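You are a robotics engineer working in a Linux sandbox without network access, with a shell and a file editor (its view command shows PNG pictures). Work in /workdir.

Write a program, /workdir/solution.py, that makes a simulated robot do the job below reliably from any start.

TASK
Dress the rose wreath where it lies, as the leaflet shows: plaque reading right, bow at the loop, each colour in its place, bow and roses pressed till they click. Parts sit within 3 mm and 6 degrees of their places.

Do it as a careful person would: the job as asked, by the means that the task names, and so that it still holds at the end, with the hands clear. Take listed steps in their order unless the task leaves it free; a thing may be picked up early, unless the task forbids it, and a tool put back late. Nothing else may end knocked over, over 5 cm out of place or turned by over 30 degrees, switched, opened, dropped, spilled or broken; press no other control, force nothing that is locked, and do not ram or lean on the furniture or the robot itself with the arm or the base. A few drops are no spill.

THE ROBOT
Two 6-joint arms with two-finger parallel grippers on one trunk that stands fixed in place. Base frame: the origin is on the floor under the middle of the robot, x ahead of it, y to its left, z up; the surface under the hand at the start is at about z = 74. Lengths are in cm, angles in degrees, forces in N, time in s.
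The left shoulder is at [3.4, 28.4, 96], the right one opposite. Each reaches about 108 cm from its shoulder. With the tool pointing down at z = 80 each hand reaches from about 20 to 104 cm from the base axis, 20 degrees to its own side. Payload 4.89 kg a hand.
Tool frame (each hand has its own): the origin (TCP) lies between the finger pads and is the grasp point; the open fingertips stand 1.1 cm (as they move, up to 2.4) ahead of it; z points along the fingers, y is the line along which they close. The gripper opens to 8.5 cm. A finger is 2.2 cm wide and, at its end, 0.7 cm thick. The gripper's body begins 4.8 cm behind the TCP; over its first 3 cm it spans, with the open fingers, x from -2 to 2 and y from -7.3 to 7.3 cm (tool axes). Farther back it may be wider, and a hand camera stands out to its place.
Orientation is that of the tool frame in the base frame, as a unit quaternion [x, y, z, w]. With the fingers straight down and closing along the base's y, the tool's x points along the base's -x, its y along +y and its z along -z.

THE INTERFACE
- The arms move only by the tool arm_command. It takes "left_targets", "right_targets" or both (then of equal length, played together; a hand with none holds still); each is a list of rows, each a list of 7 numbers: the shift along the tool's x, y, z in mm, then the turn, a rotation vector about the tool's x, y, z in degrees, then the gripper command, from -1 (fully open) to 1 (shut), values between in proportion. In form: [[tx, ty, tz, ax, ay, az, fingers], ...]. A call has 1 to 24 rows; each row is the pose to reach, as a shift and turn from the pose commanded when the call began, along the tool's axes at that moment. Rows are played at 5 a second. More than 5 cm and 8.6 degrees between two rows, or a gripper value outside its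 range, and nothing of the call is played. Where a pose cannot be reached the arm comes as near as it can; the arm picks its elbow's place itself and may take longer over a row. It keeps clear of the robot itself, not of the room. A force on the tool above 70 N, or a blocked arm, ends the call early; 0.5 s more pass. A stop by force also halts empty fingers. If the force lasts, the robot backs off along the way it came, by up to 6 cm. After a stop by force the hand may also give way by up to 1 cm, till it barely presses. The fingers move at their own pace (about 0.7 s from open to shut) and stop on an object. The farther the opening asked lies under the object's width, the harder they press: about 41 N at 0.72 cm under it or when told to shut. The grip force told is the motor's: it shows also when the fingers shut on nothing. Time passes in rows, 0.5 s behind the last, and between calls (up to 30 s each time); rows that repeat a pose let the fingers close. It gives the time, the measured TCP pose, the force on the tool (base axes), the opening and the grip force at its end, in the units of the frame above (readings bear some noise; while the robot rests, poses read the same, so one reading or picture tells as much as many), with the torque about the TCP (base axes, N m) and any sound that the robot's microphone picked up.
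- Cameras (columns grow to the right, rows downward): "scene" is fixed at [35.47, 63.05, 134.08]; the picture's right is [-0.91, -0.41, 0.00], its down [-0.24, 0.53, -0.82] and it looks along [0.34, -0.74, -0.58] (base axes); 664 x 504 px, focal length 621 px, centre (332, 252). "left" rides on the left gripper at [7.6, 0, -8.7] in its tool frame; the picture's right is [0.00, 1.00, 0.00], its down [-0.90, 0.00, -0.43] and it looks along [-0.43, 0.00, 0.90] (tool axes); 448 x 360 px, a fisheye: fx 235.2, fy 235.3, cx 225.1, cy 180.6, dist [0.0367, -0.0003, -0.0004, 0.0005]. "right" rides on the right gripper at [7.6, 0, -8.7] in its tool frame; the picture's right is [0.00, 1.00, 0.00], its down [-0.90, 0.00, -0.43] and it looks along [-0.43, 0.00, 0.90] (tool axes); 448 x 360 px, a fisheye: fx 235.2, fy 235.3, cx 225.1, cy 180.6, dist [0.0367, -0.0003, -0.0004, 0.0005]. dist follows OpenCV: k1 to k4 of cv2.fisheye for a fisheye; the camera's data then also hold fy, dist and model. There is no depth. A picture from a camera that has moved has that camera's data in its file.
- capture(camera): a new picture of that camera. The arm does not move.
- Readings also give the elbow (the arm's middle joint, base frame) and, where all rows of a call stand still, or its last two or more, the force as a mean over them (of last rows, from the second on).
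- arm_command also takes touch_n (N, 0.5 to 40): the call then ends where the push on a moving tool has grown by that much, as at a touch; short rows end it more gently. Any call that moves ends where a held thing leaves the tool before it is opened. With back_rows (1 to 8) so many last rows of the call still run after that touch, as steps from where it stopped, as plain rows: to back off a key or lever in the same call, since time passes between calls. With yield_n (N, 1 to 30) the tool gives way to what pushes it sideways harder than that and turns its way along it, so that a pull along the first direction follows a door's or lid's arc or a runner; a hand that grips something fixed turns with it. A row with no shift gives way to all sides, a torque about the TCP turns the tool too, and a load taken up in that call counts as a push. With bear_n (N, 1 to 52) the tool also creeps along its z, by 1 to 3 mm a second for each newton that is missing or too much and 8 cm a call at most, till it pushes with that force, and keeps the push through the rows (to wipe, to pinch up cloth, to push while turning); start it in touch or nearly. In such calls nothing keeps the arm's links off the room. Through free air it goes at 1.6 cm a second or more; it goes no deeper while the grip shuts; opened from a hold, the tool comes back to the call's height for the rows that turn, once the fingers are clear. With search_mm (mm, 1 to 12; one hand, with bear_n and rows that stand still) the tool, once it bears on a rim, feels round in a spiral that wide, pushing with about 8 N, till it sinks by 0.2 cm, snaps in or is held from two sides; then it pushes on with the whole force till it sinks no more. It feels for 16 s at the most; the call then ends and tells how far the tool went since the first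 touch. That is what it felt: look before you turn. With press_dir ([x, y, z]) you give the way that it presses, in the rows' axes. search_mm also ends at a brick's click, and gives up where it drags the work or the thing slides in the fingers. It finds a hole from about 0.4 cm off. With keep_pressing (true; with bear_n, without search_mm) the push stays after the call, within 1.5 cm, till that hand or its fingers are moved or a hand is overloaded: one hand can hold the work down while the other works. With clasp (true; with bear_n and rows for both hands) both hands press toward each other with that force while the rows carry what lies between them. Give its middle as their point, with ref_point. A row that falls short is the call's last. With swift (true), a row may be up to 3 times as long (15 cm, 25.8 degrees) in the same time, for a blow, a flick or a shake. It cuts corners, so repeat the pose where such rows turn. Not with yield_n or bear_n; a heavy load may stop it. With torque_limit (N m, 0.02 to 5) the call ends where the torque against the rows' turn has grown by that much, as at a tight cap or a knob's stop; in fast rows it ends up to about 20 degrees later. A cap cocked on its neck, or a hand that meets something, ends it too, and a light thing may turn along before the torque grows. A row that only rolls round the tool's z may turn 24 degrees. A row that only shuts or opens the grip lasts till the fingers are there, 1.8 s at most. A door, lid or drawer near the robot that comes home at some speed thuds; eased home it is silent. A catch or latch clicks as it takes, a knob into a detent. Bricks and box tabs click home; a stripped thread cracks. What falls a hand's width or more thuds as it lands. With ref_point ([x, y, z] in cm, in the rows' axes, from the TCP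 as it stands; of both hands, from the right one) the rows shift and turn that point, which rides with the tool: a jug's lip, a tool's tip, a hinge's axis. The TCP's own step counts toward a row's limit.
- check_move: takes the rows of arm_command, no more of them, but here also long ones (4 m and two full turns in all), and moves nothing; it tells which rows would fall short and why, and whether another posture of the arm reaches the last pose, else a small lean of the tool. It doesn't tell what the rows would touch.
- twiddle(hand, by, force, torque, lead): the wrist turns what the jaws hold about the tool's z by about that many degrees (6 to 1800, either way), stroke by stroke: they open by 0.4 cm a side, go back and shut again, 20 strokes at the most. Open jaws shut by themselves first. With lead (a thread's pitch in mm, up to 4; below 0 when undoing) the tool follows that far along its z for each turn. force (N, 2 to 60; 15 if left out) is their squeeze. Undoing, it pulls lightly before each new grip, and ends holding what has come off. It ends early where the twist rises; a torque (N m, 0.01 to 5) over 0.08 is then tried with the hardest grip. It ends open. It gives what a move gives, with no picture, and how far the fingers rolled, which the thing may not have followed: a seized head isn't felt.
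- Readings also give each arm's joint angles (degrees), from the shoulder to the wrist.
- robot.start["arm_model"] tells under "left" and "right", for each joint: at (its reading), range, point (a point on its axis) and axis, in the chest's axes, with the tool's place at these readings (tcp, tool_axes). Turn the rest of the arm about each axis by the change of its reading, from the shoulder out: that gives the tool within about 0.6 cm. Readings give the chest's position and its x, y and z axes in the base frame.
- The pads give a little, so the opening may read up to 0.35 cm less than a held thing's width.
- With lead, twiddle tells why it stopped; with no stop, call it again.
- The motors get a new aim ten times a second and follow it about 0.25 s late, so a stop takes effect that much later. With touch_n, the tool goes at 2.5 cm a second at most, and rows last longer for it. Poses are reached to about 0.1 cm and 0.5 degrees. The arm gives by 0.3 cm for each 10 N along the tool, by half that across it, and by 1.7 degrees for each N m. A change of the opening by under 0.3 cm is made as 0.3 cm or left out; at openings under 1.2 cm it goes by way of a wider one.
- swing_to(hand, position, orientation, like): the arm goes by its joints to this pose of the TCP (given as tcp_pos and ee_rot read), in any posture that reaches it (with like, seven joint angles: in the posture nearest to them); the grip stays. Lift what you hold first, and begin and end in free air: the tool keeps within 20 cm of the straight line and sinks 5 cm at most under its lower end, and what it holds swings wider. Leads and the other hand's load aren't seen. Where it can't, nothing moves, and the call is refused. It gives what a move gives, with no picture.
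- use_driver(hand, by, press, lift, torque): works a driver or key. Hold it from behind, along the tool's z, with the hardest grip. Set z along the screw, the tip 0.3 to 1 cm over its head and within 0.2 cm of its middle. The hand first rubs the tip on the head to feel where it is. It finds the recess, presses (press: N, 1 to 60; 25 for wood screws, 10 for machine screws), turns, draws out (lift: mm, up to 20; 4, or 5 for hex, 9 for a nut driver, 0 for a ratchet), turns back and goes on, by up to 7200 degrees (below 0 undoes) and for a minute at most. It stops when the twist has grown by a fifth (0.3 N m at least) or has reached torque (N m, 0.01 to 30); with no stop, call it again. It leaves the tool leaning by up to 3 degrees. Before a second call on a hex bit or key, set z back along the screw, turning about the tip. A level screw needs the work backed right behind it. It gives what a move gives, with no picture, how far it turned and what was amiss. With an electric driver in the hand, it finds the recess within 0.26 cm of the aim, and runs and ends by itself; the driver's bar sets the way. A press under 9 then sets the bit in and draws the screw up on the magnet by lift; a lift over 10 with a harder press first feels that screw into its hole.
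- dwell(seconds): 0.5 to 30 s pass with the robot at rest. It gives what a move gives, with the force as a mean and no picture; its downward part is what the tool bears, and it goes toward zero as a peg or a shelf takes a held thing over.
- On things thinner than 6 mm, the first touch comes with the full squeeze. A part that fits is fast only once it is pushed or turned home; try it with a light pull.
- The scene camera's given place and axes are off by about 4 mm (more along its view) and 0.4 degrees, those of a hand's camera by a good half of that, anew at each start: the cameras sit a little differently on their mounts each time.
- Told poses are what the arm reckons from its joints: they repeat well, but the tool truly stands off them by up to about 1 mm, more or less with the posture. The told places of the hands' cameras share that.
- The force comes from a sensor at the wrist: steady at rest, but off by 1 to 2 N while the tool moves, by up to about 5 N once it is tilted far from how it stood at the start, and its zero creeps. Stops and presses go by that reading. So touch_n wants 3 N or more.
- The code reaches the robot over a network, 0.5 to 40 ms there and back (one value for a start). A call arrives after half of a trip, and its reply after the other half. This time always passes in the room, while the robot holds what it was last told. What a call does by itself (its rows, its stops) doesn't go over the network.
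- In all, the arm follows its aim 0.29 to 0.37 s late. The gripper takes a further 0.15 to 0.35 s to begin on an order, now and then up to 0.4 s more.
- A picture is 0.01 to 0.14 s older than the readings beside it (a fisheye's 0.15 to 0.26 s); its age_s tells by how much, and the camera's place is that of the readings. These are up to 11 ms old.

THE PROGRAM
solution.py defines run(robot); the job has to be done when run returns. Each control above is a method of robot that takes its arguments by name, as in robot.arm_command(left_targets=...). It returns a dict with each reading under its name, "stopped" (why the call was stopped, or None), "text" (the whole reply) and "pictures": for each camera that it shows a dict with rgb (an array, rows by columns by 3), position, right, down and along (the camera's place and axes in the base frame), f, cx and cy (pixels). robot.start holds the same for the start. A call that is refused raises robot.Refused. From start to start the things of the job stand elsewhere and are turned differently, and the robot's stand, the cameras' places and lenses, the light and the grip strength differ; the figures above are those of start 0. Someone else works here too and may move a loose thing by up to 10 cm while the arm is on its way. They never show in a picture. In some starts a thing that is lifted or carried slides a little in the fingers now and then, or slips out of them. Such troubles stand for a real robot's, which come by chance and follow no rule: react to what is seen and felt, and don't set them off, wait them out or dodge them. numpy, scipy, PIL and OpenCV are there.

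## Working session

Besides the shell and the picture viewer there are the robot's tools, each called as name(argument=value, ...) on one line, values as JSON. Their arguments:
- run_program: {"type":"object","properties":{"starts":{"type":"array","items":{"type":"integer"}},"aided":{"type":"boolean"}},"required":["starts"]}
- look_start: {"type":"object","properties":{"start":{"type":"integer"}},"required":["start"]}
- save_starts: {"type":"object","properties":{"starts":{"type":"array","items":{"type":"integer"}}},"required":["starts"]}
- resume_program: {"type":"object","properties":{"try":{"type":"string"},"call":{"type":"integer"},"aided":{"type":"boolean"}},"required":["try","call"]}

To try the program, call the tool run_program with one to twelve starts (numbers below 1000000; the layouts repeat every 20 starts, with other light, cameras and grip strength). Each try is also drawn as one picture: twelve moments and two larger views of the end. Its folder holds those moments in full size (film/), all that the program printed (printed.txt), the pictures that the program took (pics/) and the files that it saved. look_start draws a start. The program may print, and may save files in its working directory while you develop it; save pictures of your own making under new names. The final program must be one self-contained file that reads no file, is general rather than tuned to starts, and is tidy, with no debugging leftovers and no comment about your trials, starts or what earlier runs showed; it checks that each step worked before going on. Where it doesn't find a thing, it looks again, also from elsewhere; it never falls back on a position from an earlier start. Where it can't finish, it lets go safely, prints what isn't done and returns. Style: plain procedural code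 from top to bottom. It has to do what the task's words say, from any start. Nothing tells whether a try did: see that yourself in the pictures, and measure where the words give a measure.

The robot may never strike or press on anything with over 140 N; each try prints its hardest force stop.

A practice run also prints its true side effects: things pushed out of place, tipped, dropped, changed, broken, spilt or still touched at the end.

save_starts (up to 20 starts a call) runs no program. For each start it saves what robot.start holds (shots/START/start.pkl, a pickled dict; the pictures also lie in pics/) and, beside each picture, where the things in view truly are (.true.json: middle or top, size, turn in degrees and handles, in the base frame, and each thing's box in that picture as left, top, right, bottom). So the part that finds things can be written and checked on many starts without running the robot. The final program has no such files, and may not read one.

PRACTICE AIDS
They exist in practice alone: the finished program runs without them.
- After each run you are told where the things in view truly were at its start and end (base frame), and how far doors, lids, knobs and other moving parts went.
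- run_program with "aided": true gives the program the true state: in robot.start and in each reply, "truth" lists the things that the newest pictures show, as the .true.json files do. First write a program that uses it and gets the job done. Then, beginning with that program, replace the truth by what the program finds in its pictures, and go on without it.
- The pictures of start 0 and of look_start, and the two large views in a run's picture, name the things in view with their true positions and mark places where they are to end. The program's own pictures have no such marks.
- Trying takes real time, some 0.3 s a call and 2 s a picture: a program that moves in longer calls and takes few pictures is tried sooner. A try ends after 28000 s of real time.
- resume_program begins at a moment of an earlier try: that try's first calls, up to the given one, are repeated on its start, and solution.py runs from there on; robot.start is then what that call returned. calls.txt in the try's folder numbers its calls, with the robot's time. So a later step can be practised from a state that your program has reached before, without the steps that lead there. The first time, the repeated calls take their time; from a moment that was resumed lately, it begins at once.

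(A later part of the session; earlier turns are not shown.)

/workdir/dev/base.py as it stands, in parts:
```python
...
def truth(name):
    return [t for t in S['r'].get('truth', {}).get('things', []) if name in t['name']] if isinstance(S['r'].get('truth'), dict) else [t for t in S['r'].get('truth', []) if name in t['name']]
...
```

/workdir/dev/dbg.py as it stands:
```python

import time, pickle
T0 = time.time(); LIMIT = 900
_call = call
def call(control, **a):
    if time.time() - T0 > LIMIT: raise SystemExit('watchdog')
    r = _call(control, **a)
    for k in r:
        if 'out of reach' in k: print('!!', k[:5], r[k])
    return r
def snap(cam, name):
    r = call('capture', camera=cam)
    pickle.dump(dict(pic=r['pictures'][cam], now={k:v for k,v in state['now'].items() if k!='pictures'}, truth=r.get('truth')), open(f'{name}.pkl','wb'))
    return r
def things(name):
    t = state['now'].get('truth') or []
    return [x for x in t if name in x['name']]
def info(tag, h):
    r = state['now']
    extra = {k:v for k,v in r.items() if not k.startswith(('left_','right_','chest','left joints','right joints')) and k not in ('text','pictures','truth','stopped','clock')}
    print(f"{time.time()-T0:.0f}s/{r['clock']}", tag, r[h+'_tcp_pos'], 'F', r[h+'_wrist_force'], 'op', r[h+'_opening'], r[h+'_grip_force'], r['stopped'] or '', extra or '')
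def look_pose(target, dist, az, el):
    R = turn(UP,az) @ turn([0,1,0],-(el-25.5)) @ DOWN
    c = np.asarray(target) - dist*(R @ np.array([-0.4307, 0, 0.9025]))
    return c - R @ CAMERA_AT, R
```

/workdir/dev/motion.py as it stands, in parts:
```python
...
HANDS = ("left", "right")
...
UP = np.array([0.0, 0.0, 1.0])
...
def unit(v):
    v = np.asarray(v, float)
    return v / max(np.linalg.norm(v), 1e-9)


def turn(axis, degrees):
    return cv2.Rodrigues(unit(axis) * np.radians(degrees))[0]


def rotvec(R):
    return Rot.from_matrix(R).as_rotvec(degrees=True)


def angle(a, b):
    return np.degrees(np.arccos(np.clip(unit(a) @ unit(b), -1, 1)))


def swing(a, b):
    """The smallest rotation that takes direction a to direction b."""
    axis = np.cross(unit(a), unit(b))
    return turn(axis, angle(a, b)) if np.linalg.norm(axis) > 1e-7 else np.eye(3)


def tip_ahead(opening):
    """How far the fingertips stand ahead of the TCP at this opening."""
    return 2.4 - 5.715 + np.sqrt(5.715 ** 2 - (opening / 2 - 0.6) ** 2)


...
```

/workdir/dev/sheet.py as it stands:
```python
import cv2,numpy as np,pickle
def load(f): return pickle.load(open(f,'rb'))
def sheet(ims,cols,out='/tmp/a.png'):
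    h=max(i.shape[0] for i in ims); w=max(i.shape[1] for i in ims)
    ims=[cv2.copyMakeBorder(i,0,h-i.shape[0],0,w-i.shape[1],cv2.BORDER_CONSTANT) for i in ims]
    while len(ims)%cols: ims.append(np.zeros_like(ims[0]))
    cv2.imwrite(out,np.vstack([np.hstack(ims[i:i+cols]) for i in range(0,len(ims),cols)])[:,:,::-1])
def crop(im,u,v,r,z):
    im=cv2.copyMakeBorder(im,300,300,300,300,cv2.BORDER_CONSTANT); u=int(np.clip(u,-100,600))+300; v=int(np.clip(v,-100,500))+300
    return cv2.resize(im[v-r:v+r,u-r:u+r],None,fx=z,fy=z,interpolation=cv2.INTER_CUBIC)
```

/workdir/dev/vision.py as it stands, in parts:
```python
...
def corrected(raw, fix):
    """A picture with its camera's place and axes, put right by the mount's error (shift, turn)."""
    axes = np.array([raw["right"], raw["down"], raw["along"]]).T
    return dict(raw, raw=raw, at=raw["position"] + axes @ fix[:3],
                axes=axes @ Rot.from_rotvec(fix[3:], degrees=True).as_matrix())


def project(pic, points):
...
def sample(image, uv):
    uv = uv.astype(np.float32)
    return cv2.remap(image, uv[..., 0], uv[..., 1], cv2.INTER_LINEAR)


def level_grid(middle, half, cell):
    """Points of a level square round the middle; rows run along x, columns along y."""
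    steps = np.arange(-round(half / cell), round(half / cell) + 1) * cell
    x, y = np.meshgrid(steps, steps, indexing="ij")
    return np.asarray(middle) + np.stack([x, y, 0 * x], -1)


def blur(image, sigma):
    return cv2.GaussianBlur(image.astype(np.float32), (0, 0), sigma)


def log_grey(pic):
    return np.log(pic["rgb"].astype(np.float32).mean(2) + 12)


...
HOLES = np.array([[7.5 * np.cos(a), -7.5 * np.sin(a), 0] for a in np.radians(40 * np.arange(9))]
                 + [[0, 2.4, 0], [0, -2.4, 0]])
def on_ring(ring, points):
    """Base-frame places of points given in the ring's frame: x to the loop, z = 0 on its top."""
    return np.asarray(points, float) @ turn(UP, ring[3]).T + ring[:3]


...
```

View /tmp/a.png

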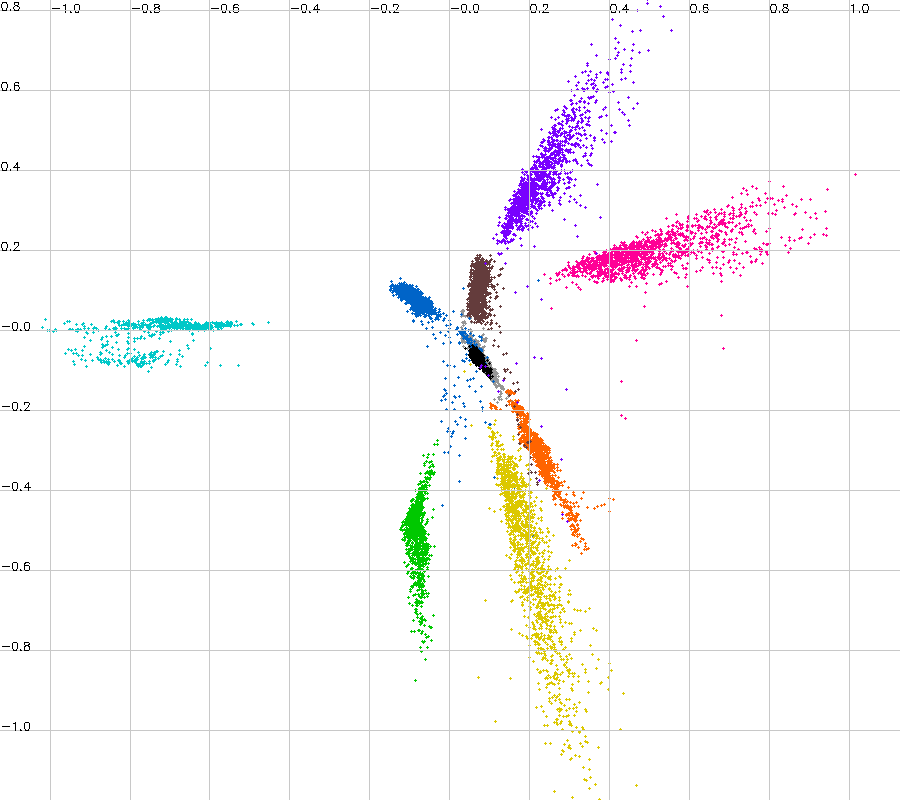

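```bash
cd /workdir/dev
cat > parts.py <<'EOF'


# ---------------------------------------------------------------- colours

# Each material's range of log(R/G), log(B/G), with grey half way between the ring's white and the board's blue.
TINTS = {"board": [(-0.15, 0.11), (-0.02, 0.02)], "white": [(0.02, -0.01), (0.10, -0.12)],
         "wood": [(0.17, -0.23), (0.50, -0.85)], "leaf": [(-0.02, -0.22), (-0.09, -0.85)],
         "yellow": [(0.11, -0.29), (0.35, -1.20)], "pink": [(0.25, 0.08), (1.10, 0.35)],
         "purple": [(0.15, 0.22), (0.55, 0.85)], "plaque": [(0.06, 0.05), (0.08, 0.17)],
         "bow": [(-0.38, 0.00), (-1.30, -0.03)]}


def tint(rgb):
    light = np.log(rgb.astype(np.float32) + 6)
    return light[..., ::2] - light[..., 1:2]


def colour_cast(pics, ring):
    """The tint that a camera gives to grey, taken from the ring's face and the board round it."""
    white = np.concatenate([HOLES[:9] * f for f in (0.8, 0.88, 1.12, 1.2)])
    board = np.concatenate([HOLES[1:9] * f - 1.4 * UP for f in (1.45, 1.5, 1.55)])
    middles = []
    for points in (white, board):
        rgb = np.concatenate([sample(blur(pic["rgb"], 1), project(pic, on_ring(ring, points))[None])[0] for pic in pics])
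        middles.append(np.median(tint(rgb[rgb.mean(1) > 45]), 0))
    return np.mean(middles, 0)


def materials(rgb, cast):
    """For each material, how likely each pixel is to show it."""
    rgb = blur(rgb, 0.7)
    seen = tint(rgb) - cast
    noise = 0.022 + 1.5 / (rgb.mean(2) + 6)
    odds = {}
    for name, (a, b) in TINTS.items():
        line = np.subtract(b, a)
        along = np.clip((seen - a) @ line / (line @ line), 0, 1)
        odds[name] = (1 + (((seen - a - along[..., None] * line) ** 2).sum(2) / noise ** 2) / 6) ** -4
    total = sum(odds.values())
    lit = np.clip((rgb.max(2) - 22) / 14, 0, 1)
    return {name: (lit * v / total).astype(np.float32) for name, v in odds.items()} | {"lit": lit}


# ---------------------------------------------------------------- the parts
# A part's frame: the origin in the middle of its underside, z up, x towards the loop once it is in place.

def circle(radius, z, count=12, y=0.0):
    a = np.arange(count) * 2 * np.pi / count
    return np.c_[radius * np.cos(a), radius * np.sin(a) + y, np.full(count, z)]


def box(xs, ys, zs):
    return np.array([(x, y, z) for x in xs for y in ys for z in zs], float)


def peg(length, y=0.0):
    return np.concatenate([circle(0.25, 0, 8, y), circle(0.25, 0.1 - length, 8, y), circle(0.17, -length, 8, y)])


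def rose_shape():
    head = [circle(r, z) for r, z in ((0.7, 0.05), (1.3, 0.4), (1.72, 0.95), (1.45, 1.4), (0.7, 1.72))]
    return [np.concatenate(head)]


def bow_shape():
    band = [(0.4, 0.62), (1.7, 0.22), (2.35, 0.2), (2.6, 0.68), (2.35, 1.16), (1.7, 1.14), (0.4, 0.72)]
    edges = [box(np.array([-1, 1]) * (0.22 + 0.3 * y), [y], [z]) for y, z in band]
    half = [np.concatenate(pair) for pair in zip(edges, edges[1:])]
    half += [np.array([(-0.3, 0.0, 0), (-0.1, 0.45, 0), (-2.5, 1.35, 0), tip]) for tip in ((-2.7, 2.15, 0), (-3.2, 0.95, 0))]
    return half + [piece * [1, -1, 1] for piece in half] + [box((-0.5, 0.5), (-0.42, 0.42), (0.1, 1.15))]


def plaque_outline(z):
    corner = circle(1.15, z, 16)
    return np.concatenate([corner + shift for shift in box((-0.65, 0.65), (-2.8, 2.8), [0])])


ROSE = dict(body=rose_shape(), pegs=[0.0], peg_length=1.0, middle=0.9, radius=1.75, round=True)
PARTS = {"pink": ROSE, "yellow": ROSE, "purple": ROSE,
         "bow": dict(body=bow_shape(), pegs=[0.0], peg_length=1.0, middle=0.6, radius=3.2, round=False),
         "plaque": dict(body=[plaque_outline(0.6)], pegs=[2.4, -2.4], peg_length=0.8, middle=0.6, radius=4.1, round=False)}


def finger_boxes(opening):
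    """The fingers as boxes in the tool's frame: tip, pad with its back, and knuckle."""
    w, tip = opening / 2, tip_ahead(opening)
    half = [((-1.1, 1.1), (w, w + 0.7), (tip - 0.7, tip)), ((-1.1, 1.1), (w, w + 1.45), (tip - 4.2, tip - 0.7)),
            ((-2.0, 2.0), (w, w + 3.4), (tip - 6.5, tip - 4.2))]
    return half + [(xs, (-ys[0], -ys[1]), zs) for xs, ys, zs in half]


def window(pic, middle, half, cell):
    """A cut-out round a place as a pinhole camera would see it, with what each pixel is made of."""
    reach = np.linalg.norm(middle - pic["at"])
    axes = swing(pic["axes"][:, 2], middle - pic["at"]) @ pic["axes"]
    flat = level_grid([0, 0, reach], half, cell).transpose(1, 0, 2)
    rgb = sample(pic["rgb"], project(pic, pic["at"] + flat @ axes.T))
    lens = np.array([[reach / cell, 0, len(flat) // 2], [0, reach / cell, len(flat) // 2], [0, 0, 1]]) @ axes.T
    view = dict(rgb=rgb, lens=lens, at=pic["at"], **materials(rgb, pic["cast"]))
    view["free"] = view["lit"] * (1 - silhouette(view, [c for c in pic["fingers"] if ((c - pic["at"]) @ axes[:, 2]).min() > 2]))
    return view


def pixels(view, points):
    h = (points - view["at"]) @ view["lens"].T
    return h[:, :2] / h[:, 2:]


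def silhouette(view, pieces):
    """The pixels that convex pieces cover in a cut-out."""
    mask = np.zeros(view["rgb"].shape[:2], np.uint8)
    if pieces:
        corners = np.round(16 * pixels(view, np.concatenate(pieces))).astype(np.int32)
        first = 0
        for piece in pieces:
            cv2.fillConvexPoly(mask, cv2.convexHull(corners[first:first + len(piece)]), 1, cv2.LINE_8, 4)
            first += len(piece)
    return mask


def climb(score, start, spread, rounds, crowd=20):
    """Seeks the highest score near a start by a shrinking random search."""
    random = np.random.default_rng(0)
    middle, spread = np.array(start, float), np.array(spread, float)
    best = (score(middle), middle)
    for _ in range(rounds):
        tries = middle + spread * random.standard_normal((crowd, len(middle)))
        scores = np.array([score(x) for x in tries])
        good = tries[np.argsort(-scores)[:crowd // 4]]
        spread = 0.6 * spread + 0.4 * np.sqrt(((good - middle) ** 2).mean(0))
        middle = good.mean(0)
        best = max(best, (scores.max(), good[0]), (score(middle), middle), key=lambda pair: pair[0])
    return best


def nudged(kind, place, x):
    """A part's place shifted by x[:3] and turned about its middle by x[3:6] degrees."""
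    p, R = place
    middle = PARTS[kind]["middle"]
    R1 = R @ cv2.Rodrigues(np.radians(x[3:6]))[0]
    return p + x[:3] + middle * (R[:, 2] - R1[:, 2]), R1


def prepare(views, kind):
    """Adds to each cut-out what its pixels say for and against the part's body and its pegs."""
    for view in views:
        body = view[kind]
        if kind == "plaque":
            body = cv2.morphologyEx(body, cv2.MORPH_CLOSE, cv2.getStructuringElement(cv2.MORPH_ELLIPSE, (9, 9)))
        view["for body"] = view["free"] * (2 * body - 1)
        view["for peg"] = view["free"] * (2 * np.minimum(1, view["wood"] + view["yellow"] + view["leaf"]) - 1)


def agreement(views, kind, place, peg_weight=0.0):
    """How well the part at this place explains the cut-outs, in pixels."""
    (p, R), part = place, PARTS[kind]
    body = [p + piece @ R.T for piece in part["body"]]
    pegs = [p + peg(part["peg_length"], y) @ R.T for y in part["pegs"]] if peg_weight else []
    total = 0.0
    for view in views:
        mask = silhouette(view, body)
        total += view["for body"][mask > 0].sum()
        if pegs:
            total += peg_weight * view["for peg"][silhouette(view, pegs) > mask].sum()
    return total


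def likeness(view, kind, place):
    """The share of the part's visible outline that has the part's colour, and the share that is visible."""
    p, R = place
    mask = silhouette(view, [p + piece @ R.T for piece in PARTS[kind]["body"]]) > 0
    seen = view["free"][mask].sum()
    return 0.5 + 0.5 * view["for body"][mask].sum() / max(seen, 1), seen / max(mask.sum(), 1)


def blob_middle(pics, kind, guess):
    """The place where the lines of sight to the part's colour meet."""
    radius = PARTS[kind]["radius"]
    for _ in range(3):
        A, b = 0.02 * np.eye(3), 0.02 * guess
        for pic in pics:
            view = window(pic, guess, radius + 1.5, 0.12)
            weight = cv2.erode(view[kind] * view["free"], np.ones((2, 2), np.uint8))
            rows, columns = np.indices(weight.shape)
            weight = weight * (np.hypot(rows - len(rows) // 2, columns - len(rows) // 2) < (radius + 1.2) / 0.12)
            if weight.sum() > 25:
                ray = unit(np.linalg.solve(view["lens"], [(weight * columns).sum(), (weight * rows).sum(), weight.sum()]))
                across = np.eye(3) - np.outer(ray, ray)
                A, b = A + across, b + across @ pic["at"]
        guess = np.linalg.solve(A, b)
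    return guess


def attitudes(kind):
    """A spread of ways in which the part may lie."""
    count = 80 if PARTS[kind]["round"] else 60
    z = 1 - (np.arange(count) + 0.5) * 2 / count
    ups = np.c_[np.sqrt(1 - z * z) * np.cos(2.4 * np.arange(count)), np.sqrt(1 - z * z) * np.sin(2.4 * np.arange(count)), z]
    yaws = [0] if PARTS[kind]["round"] else np.arange(0, 180 if kind == "plaque" else 360, 20)
    return [swing(UP, up) @ turn(UP, yaw) for up in ups if kind != "plaque" or up[2] > 0.5 for yaw in yaws]


def fit_part(pics, kind, guess):
    """The part's place and axes from pictures taken from several sides, and how well they fit (0 to 1)."""
    part = PARTS[kind]
    middle = blob_middle(pics, kind, guess)
    views = [window(pic, middle, part["radius"] + 1.3, 0.06) for pic in pics]
    prepare(views, kind)
    heart = np.array([-0.65 if kind == "bow" else 0, 0, part["middle"]])
    places = [(middle - R @ heart, R) for R in attitudes(kind)]
    places.sort(key=lambda place: -agreement(views, kind, place))
    peg_weight = 0.0 if kind == "plaque" else 1.0
    spin = 0 if part["round"] else 1
    results = []
    for place in places:
        if len(results) < 5 and all(unlike(kind, place[1], R) > 35 for _, _, R in results):
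            score, x = climb(lambda x: agreement(views, kind, nudged(kind, place, x), peg_weight), np.zeros(6),
                             [0.2, 0.2, 0.2, 9, 9, 9 * spin], 9, 16)
            results.append((score * (1 + 0.04 * place[1][2, 2]), nudged(kind, place, x), place[1]))
    place = max(results, key=lambda result: result[0])[1]
    _, x = climb(lambda x: agreement(views, kind, nudged(kind, place, x), peg_weight), np.zeros(6),
                 [0.08, 0.08, 0.08, 4, 4, 3 * spin], 18)
    place = nudged(kind, place, x)
    if kind == "plaque" and not reads_right(pics, place):
        place = place[0], place[1] @ turn(UP, 180)
    return place, np.median([likeness(view, kind, place)[0] for view in views]), views


def unlike(kind, A, B):
    return angle(A[:, 2], B[:, 2]) if PARTS[kind]["round"] else np.linalg.norm(rotvec(A.T @ B))


def reads_right(pics, place):
    """Whether the text's top is towards the place's x: the tall letters W and l stand in the word's left half."""
    p, R = place
    tall = box(np.arange(0.55, 1.0, 0.05), np.arange(0.0, 2.8, 0.05), [0.6])
    votes = 0.0
    for pic in pics:
        upright, inverted = [sample(log_grey(pic), project(pic, p + (tall * [s, s, 1]) @ R.T)[None]) for s in (1, -1)]
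        votes += np.clip(upright.mean() - np.percentile(upright, 10) - inverted.mean() + np.percentile(inverted, 10), -0.15, 0.15)
    return votes > 0
EOF
cat > t7.py <<'EOF'
for f in ('motion','vision','parts'): exec(open(f+'.py').read())
from sheet import *; import glob,json,time,sys
np.set_printoptions(precision=2,suppress=True,linewidth=200)
def getpic(f,fx,cast):
    x=load(f); p=x['pic']; n=x['now']; h=min(HANDS,key=lambda k:np.linalg.norm(np.array(n[k+'_tcp_pos'])-p['position']))
    P,R=np.array(n[h+'_tcp_pos']),Rot.from_quat(n[h+'_ee_rot']).as_matrix()
    return corrected(dict(p,hand=h,cast=cast[h],fingers=[P+box(*b)@R.T for b in finger_boxes(n[h+'_opening'])]),fx[h])
def overlay(v,kind,place):
    p,R=place; im=v['rgb'].copy(); z=130/len(im); im=cv2.resize(im,(130,130))
    for pcs,c in ((PARTS[kind]['body'],(255,0,0)),([peg(PARTS[kind]['peg_length'],y) for y in PARTS[kind]['pegs']],(0,255,0))):
        m=cv2.resize(silhouette(v,[p+q@R.T for q in pcs])*255,(130,130))>127
        cv2.drawContours(im,cv2.findContours(m.astype(np.uint8),cv2.RETR_LIST,cv2.CHAIN_APPROX_NONE)[0],-1,c,1)
    return im
def kind_of(t): return [k for k in PARTS if k in t['name']][0]
def setup(d):
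    T=load(d+'/truth.pkl'); ring,fx=load(d+'/cal.pkl')
    cast={h:colour_cast([corrected(load(f'{d}/cal_{h}_{k}.pkl')['pic'],fx[h]) for k in range(3)],ring) for h in HANDS}
    return T,ring,fx,cast
if __name__=='__main__':
  out=[]
  for d in sorted(glob.glob('../runs/005_*')):
    T,ring,fx,cast=setup(d)
    for i,t in enumerate(T):
        if not glob.glob(f'{d}/part_{i}_0.pkl'): continue
        kind=kind_of(t)
        if len(sys.argv)>1 and sys.argv[1] not in t['name']: continue
        pics=[getpic(f'{d}/part_{i}_{k}.pkl',fx,cast) for k in range(3)]
        t0=time.time(); (p,R),q,views=fit_part(pics,kind,np.array(t['centre'])+[.5,-.4,.3])
        c={'bow':[-1.1,0,.12],'plaque':[0,0,-.1]}.get(kind,[0,0,.4])
        print(d[17:],kind,'err',p+R@c-t['centre'],'tilt',round(angle(R[:,2],UP)),t['tilt'],'yaw',round(np.degrees(np.arctan2(-R[1,1],-R[0,1]))) if kind in('bow','plaque') else '',t['yaw'],'up',R[2],'q %.2f %.1fs'%(q,time.time()-t0))
        out+=[overlay(v,kind,(p,R)) for v in views]
  sheet(out,12)
EOF
python3 t7.py
```

```text
1 plaque err [-0.09  0.02  0.24] tilt 1 0 yaw -18 -19.0 up [0.02 0.   1.  ] q 0.96 0.4s
1 pink err [ 0.02 -0.03  0.24] tilt 46 51 yaw  106.0 up [0.22 0.68 0.7 ] q 0.96 0.3s
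1 pink err [0.01 0.13 0.11] tilt 11 0 yaw  97.0 up [0.15 0.12 0.98] q 0.98 0.3s
1 bow err [-0.2  -0.02  0.2 ] tilt 27 30 yaw -51 -52.0 up [ 0.01 -0.46  0.89] q 0.98 1.0s
11 plaque err [-0.04 -0.08  0.27] tilt 29 27 yaw 179 179.0 up [0.48 0.01 0.87] q 0.94 0.3s
11 pink err [ 0.   -0.21  0.29] tilt 10 0 yaw  11.0 up [ 0.17 -0.04  0.98] q 0.98 0.3s
11 pink err [-0.09 -0.03  0.31] tilt 6 0 yaw  81.0 up [0.08 0.08 0.99] q 0.99 0.3s
11 bow err [-0.21 -0.1   0.4 ] tilt 28 30 yaw -102 -102.0 up [-0.02  0.47  0.88] q 0.96 1.0s
14 plaque err [-0.2  -0.03  0.25] tilt 2 0 yaw 55 55.0 up [ 0.03 -0.    1.  ] q 0.95 0.4s
14 yellow err [-0.08  0.09  0.03] tilt 2 0 yaw  -110.0 up [-0.02  0.02  1.  ] q 0.82 0.3s
14 purple err [-0.21 -0.04  0.28] tilt 67 63 yaw  -99.0 up [ 0.9  -0.19  0.4 ] q 0.89 0.3s
14 bow err [-0.11  0.07  0.22] tilt 56 58 yaw 4 3.0 up [-0.83 -0.01  0.55] q 0.96 1.0s
15 plaque err [-0.18 -0.02  0.3 ] tilt 4 0 yaw 89 89.0 up [ 0.07 -0.01  1.  ] q 0.95 0.3s
15 yellow err [-0.14  0.12  0.09] tilt 45 51 yaw  -5.0 up [-0.23  0.67  0.7 ] q 0.85 0.3s
15 purple err [ 0.03 -0.07  0.19] tilt 11 0 yaw  10.0 up [ 0.18 -0.02  0.98] q 0.93 0.3s
15 pink err [-0.08  0.1   0.21] tilt 16 14 yaw  127.0 up [-0.24  0.14  0.96] q 0.96 0.3s
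15 bow err [-0.08  0.07  0.28] tilt 56 58 yaw -103 -103.0 up [-0.83 -0.    0.56] q 0.92 1.0s
2 plaque err [-0.1  -0.07  0.3 ] tilt 30 28 yaw -179 -179.0 up [0.5  0.   0.87] q 0.97 0.4s
2 yellow err [-0.12 -0.06 -0.09] tilt 1 0 yaw  -129.0 up [-0.02  0.01  1.  ] q 0.89 0.3s
2 yellow err [-0.26 -0.12  0.39] tilt 58 51 yaw  -131.0 up [-0.84  0.11  0.53] q 0.93 0.3s
2 yellow err [-0.22 -0.16  0.33] tilt 57 51 yaw  -78.0 up [-0.83  0.1   0.55] q 0.90 0.3s
2 bow err [-0.21 -0.21  0.42] tilt 3 0 yaw -42 -42.0 up [ 0.04 -0.04  1.  ] q 0.99 0.9s
9 plaque err [-0.2  0.   0.2] tilt 29 27 yaw 11 11.0 up [0.49 0.   0.87] q 0.96 0.3s
9 pink err [-0.18 -0.05  0.22] tilt 4 0 yaw  -88.0 up [ 0.07 -0.02  1.  ] q 0.97 0.3s
9 yellow err [-0.06  0.13  0.07] tilt 68 63 yaw  -67.0 up [ 0.91 -0.17  0.38] q 0.90 0.3s
9 bow err [-0.19  0.14  0.27] tilt 56 58 yaw 72 72.0 up [-0.83 -0.02  0.56] q 0.97 1.0s
```

View /tmp/a.png

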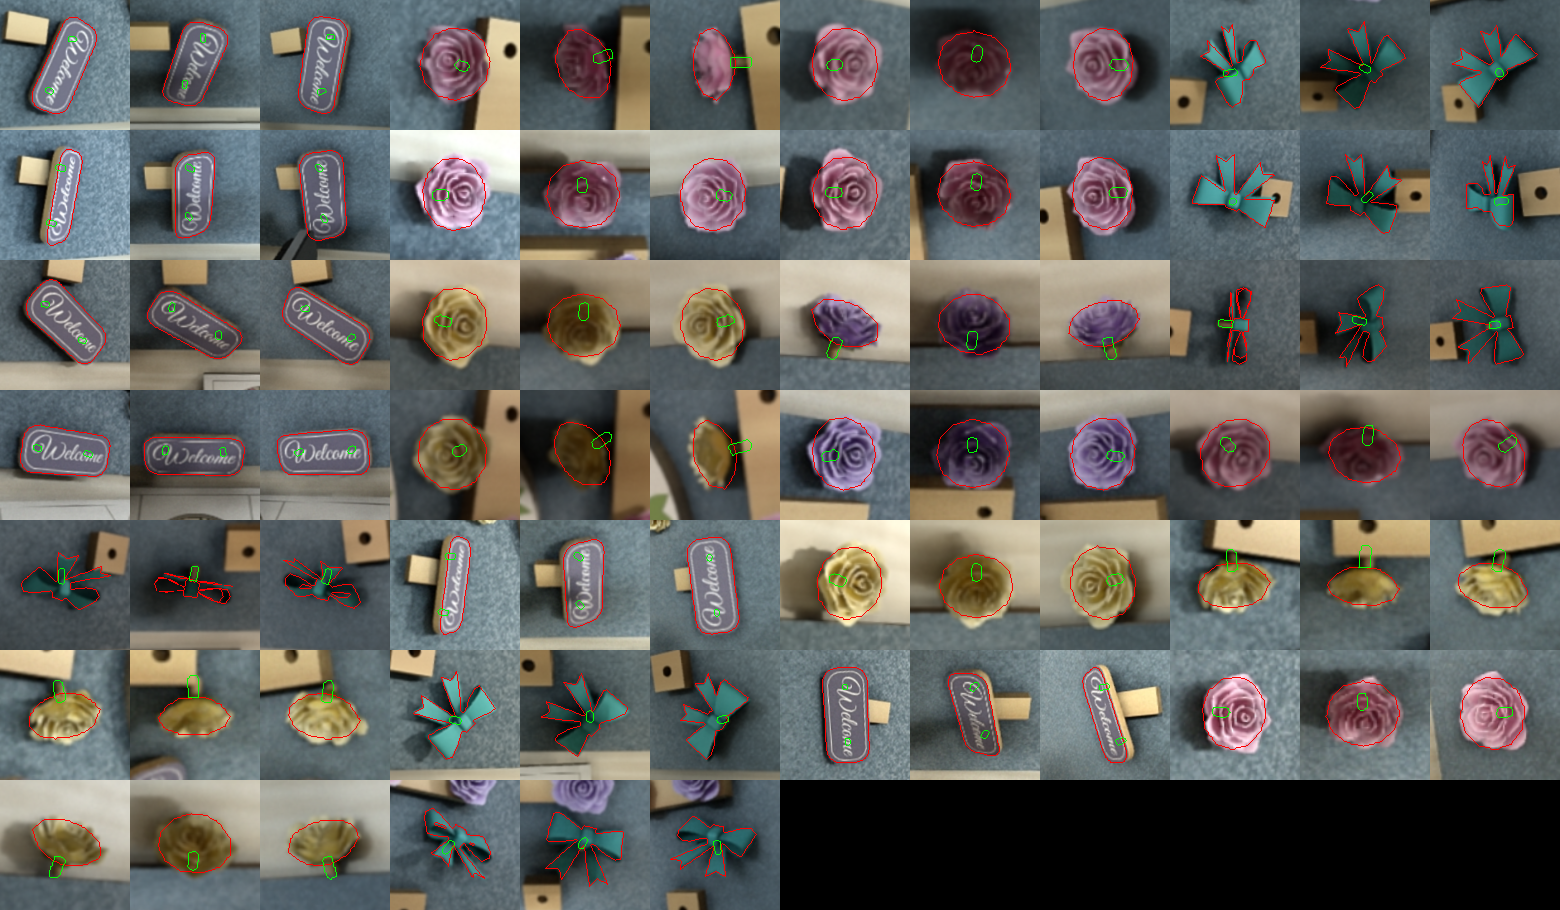

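```bash
cd /workdir; ls; ls dev; cat dev/motion.py
```

```text
dev
pics
runs
shots
solution.py
start0
base.py
dbg.py
e1.py
e2.py
e3.py
e4.py
motion.py
parts.py
sheet.py
t1.py
t2.py
t3.py
t4.py
t5.py
t6.py
t7.py
vision.py
import numpy as np
import cv2
from scipy.optimize import least_squares
from scipy.spatial.transform import Rotation as Rot

HANDS = ("left", "right")
SIDE = {"left": 1.0, "right": -1.0}
OTHER = {"left": "right", "right": "left"}
UP = np.array([0.0, 0.0, 1.0])
DOWN = np.diag([-1.0, 1.0, -1.0])
CAMERA_AT = np.array([7.6, 0.0, -8.7])
JOINTS = [0, 1, 3, 4, 5, 6]
MAX_CALLS = 700

state = {}


class Trouble(Exception):
    """A step did not work out; the caller may try again."""


class GiveUp(Exception):
    """The job cannot be carried on."""


def unit(v):
    v = np.asarray(v, float)
    return v / max(np.linalg.norm(v), 1e-9)


def turn(axis, degrees):
    return cv2.Rodrigues(unit(axis) * np.radians(degrees))[0]


def rotvec(R):
    return Rot.from_matrix(R).as_rotvec(degrees=True)


def angle(a, b):
    return np.degrees(np.arccos(np.clip(unit(a) @ unit(b), -1, 1)))


def swing(a, b):
    """The smallest rotation that takes direction a to direction b."""
    axis = np.cross(unit(a), unit(b))
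    return turn(axis, angle(a, b)) if np.linalg.norm(axis) > 1e-7 else np.eye(3)


def tip_ahead(opening):
    """How far the fingertips stand ahead of the TCP at this opening."""
    return 2.4 - 5.715 + np.sqrt(5.715 ** 2 - (opening / 2 - 0.6) ** 2)


def pose(hand):
    now = state["now"]
    return np.array(now[hand + "_tcp_pos"]), Rot.from_quat(now[hand + "_ee_rot"]).as_matrix()


def joints(hand):
    return np.array(state["now"][hand + "_joint angles"])[JOINTS]


def forward(hand, q):
    """Tool place and axes, joint axes and joint points for these joint angles."""
    model = state["arms"][hand]
    R, t, axes, points = state["chest_axes"], state["chest"], [], []
    for j, a in zip(JOINTS, q):
        axis, point = np.array(model["axis"][j]), np.array(model["point"][j])
        axes.append(R @ axis)
        points.append(R @ point + t)
        step = turn(axis, a - model["at"][j])
        R, t = R @ step, t + R @ (point - step @ point)
    return R @ model["tcp"] + t, R @ np.array(model["tool_axes"]).T, np.array(axes), np.array(points)


def inverse(hand, p, R, q=None):
    """Joint angles for a pose, in the arm's usual posture; None where there are none."""
    q = np.array(state["rest"][hand] if q is None else q, float)
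    for _ in range(40):
        p0, R0, axes, points = forward(hand, q)
        error = np.r_[(p - p0) / 20, cv2.Rodrigues(R @ R0.T)[0].ravel()]
        if np.abs(error).max() < 2e-3:
            q[5] = (q[5] + 180) % 360 - 180
            return q
        J = np.vstack([np.cross(axes, p0 - points).T / 20, axes.T])
        step = np.linalg.solve(J.T @ J + 1e-3 * np.eye(6), J.T @ error)
        q += np.degrees(step * min(1.0, 0.5 / np.abs(step).max()))
    return None


def call(control, **arguments):
    state["calls"] += 1
    if state["calls"] > MAX_CALLS:
        raise GiveUp("too many attempts")
    reply = getattr(state["robot"], control)(**arguments)
    if "left_tcp_pos" in reply:
        state["now"] = reply
    return reply


def row(hand, shift=(0, 0, 0), spin=(0, 0, 0)):
    fingers = np.clip(1 - state["opening"][hand] / 4.25, -1, 1)
    return [float(v) for v in (*(10 * np.asarray(shift, float)), *spin, fingers)]


def route(hand, goal):
    """A function of 0..1 that gives the poses on the way to a goal, and its length and turn.
    The wrist rolls the way that keeps it within its range."""
    (p0, R0), (p1, R1) = pose(hand), goal
    lean = rotvec(swing(R0[:, 2], R1[:, 2]))
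    leaned = Rot.from_rotvec(lean, degrees=True).as_matrix() @ R0
    roll = rotvec(leaned.T @ R1)[2]
    q = inverse(hand, p1, R1, joints(hand)) if abs(roll) > 15 else None
    if q is not None:
        _, R, axes, _ = forward(hand, q)
        needed = (q[5] - joints(hand)[5]) * np.sign(axes[5] @ R[:, 2])
        roll += 360 * np.round((needed - roll) / 360)

    def at(s):
        return p0 + s * (p1 - p0), Rot.from_rotvec(s * lean, degrees=True).as_matrix() @ R0 @ turn(UP, s * roll)
    return at, np.linalg.norm(p1 - p0), np.hypot(np.linalg.norm(lean), roll)


def move(goals, opening=None, step=4.5, settle=1, **options):
    """Moves one or both hands along straight lines to their goals (place, axes)."""
    state["opening"].update(opening or {})
    routes = {hand: route(hand, goal) for hand, goal in goals.items()}
    count = max(int(np.ceil(max(length / step, spin / 7.8, 1))) for _, length, spin in routes.values())
    for first in range(0, count, 20):
        last = min(count, first + 20)
        rows = {}
        for hand, (at, _, _) in routes.items():
            p0, R0 = at(first / count)
            stops = [at(i / count) for i in range(first + 1, last + 1)] + [at(1.0)] * (settle if last == count else 0)
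            rows[hand + "_targets"] = [row(hand, R0.T @ (p - p0), rotvec(R0.T @ R)) for p, R in stops]
        reply = call("arm_command", **rows, **options)
        if reply["stopped"]:
            return reply
    return reply


def miss(goals):
    """How far the hands are from their goals, in cm; ten degrees count as one."""
    return max(max(np.linalg.norm(p - pose(hand)[0]), np.linalg.norm(rotvec(pose(hand)[1].T @ R)) / 10)
               for hand, (p, R) in goals.items())


def go(goals, opening=None, step=4.5, settle=1, within=0.6):
    """A move through free air, corrected once if need be, and checked for having arrived."""
    reply = move(goals, opening, step, settle)
    if not reply["stopped"] and within < miss(goals) < 2.5:
        reply = move(goals, None, step, settle)
    if reply["stopped"] or miss(goals) > max(within, 1.0):
        raise Trouble(f"a hand did not get to its goal ({reply['stopped'] or 'out of reach'})")


def set_opening(hand, opening):
    state["opening"][hand] = opening
    return call("arm_command", **{hand + "_targets": [row(hand)]})


def begin(robot):
    start = robot.start
    state.update(robot=robot, now=start, calls=0, arms=start["arm_model"],
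                 chest=np.array(start["chest position"]), chest_axes=np.array(start["chest axes"]).T,
                 opening={hand: min(8.5, start[hand + "_opening"]) for hand in HANDS})
    state["rest"] = {hand: joints(hand) for hand in HANDS}
```

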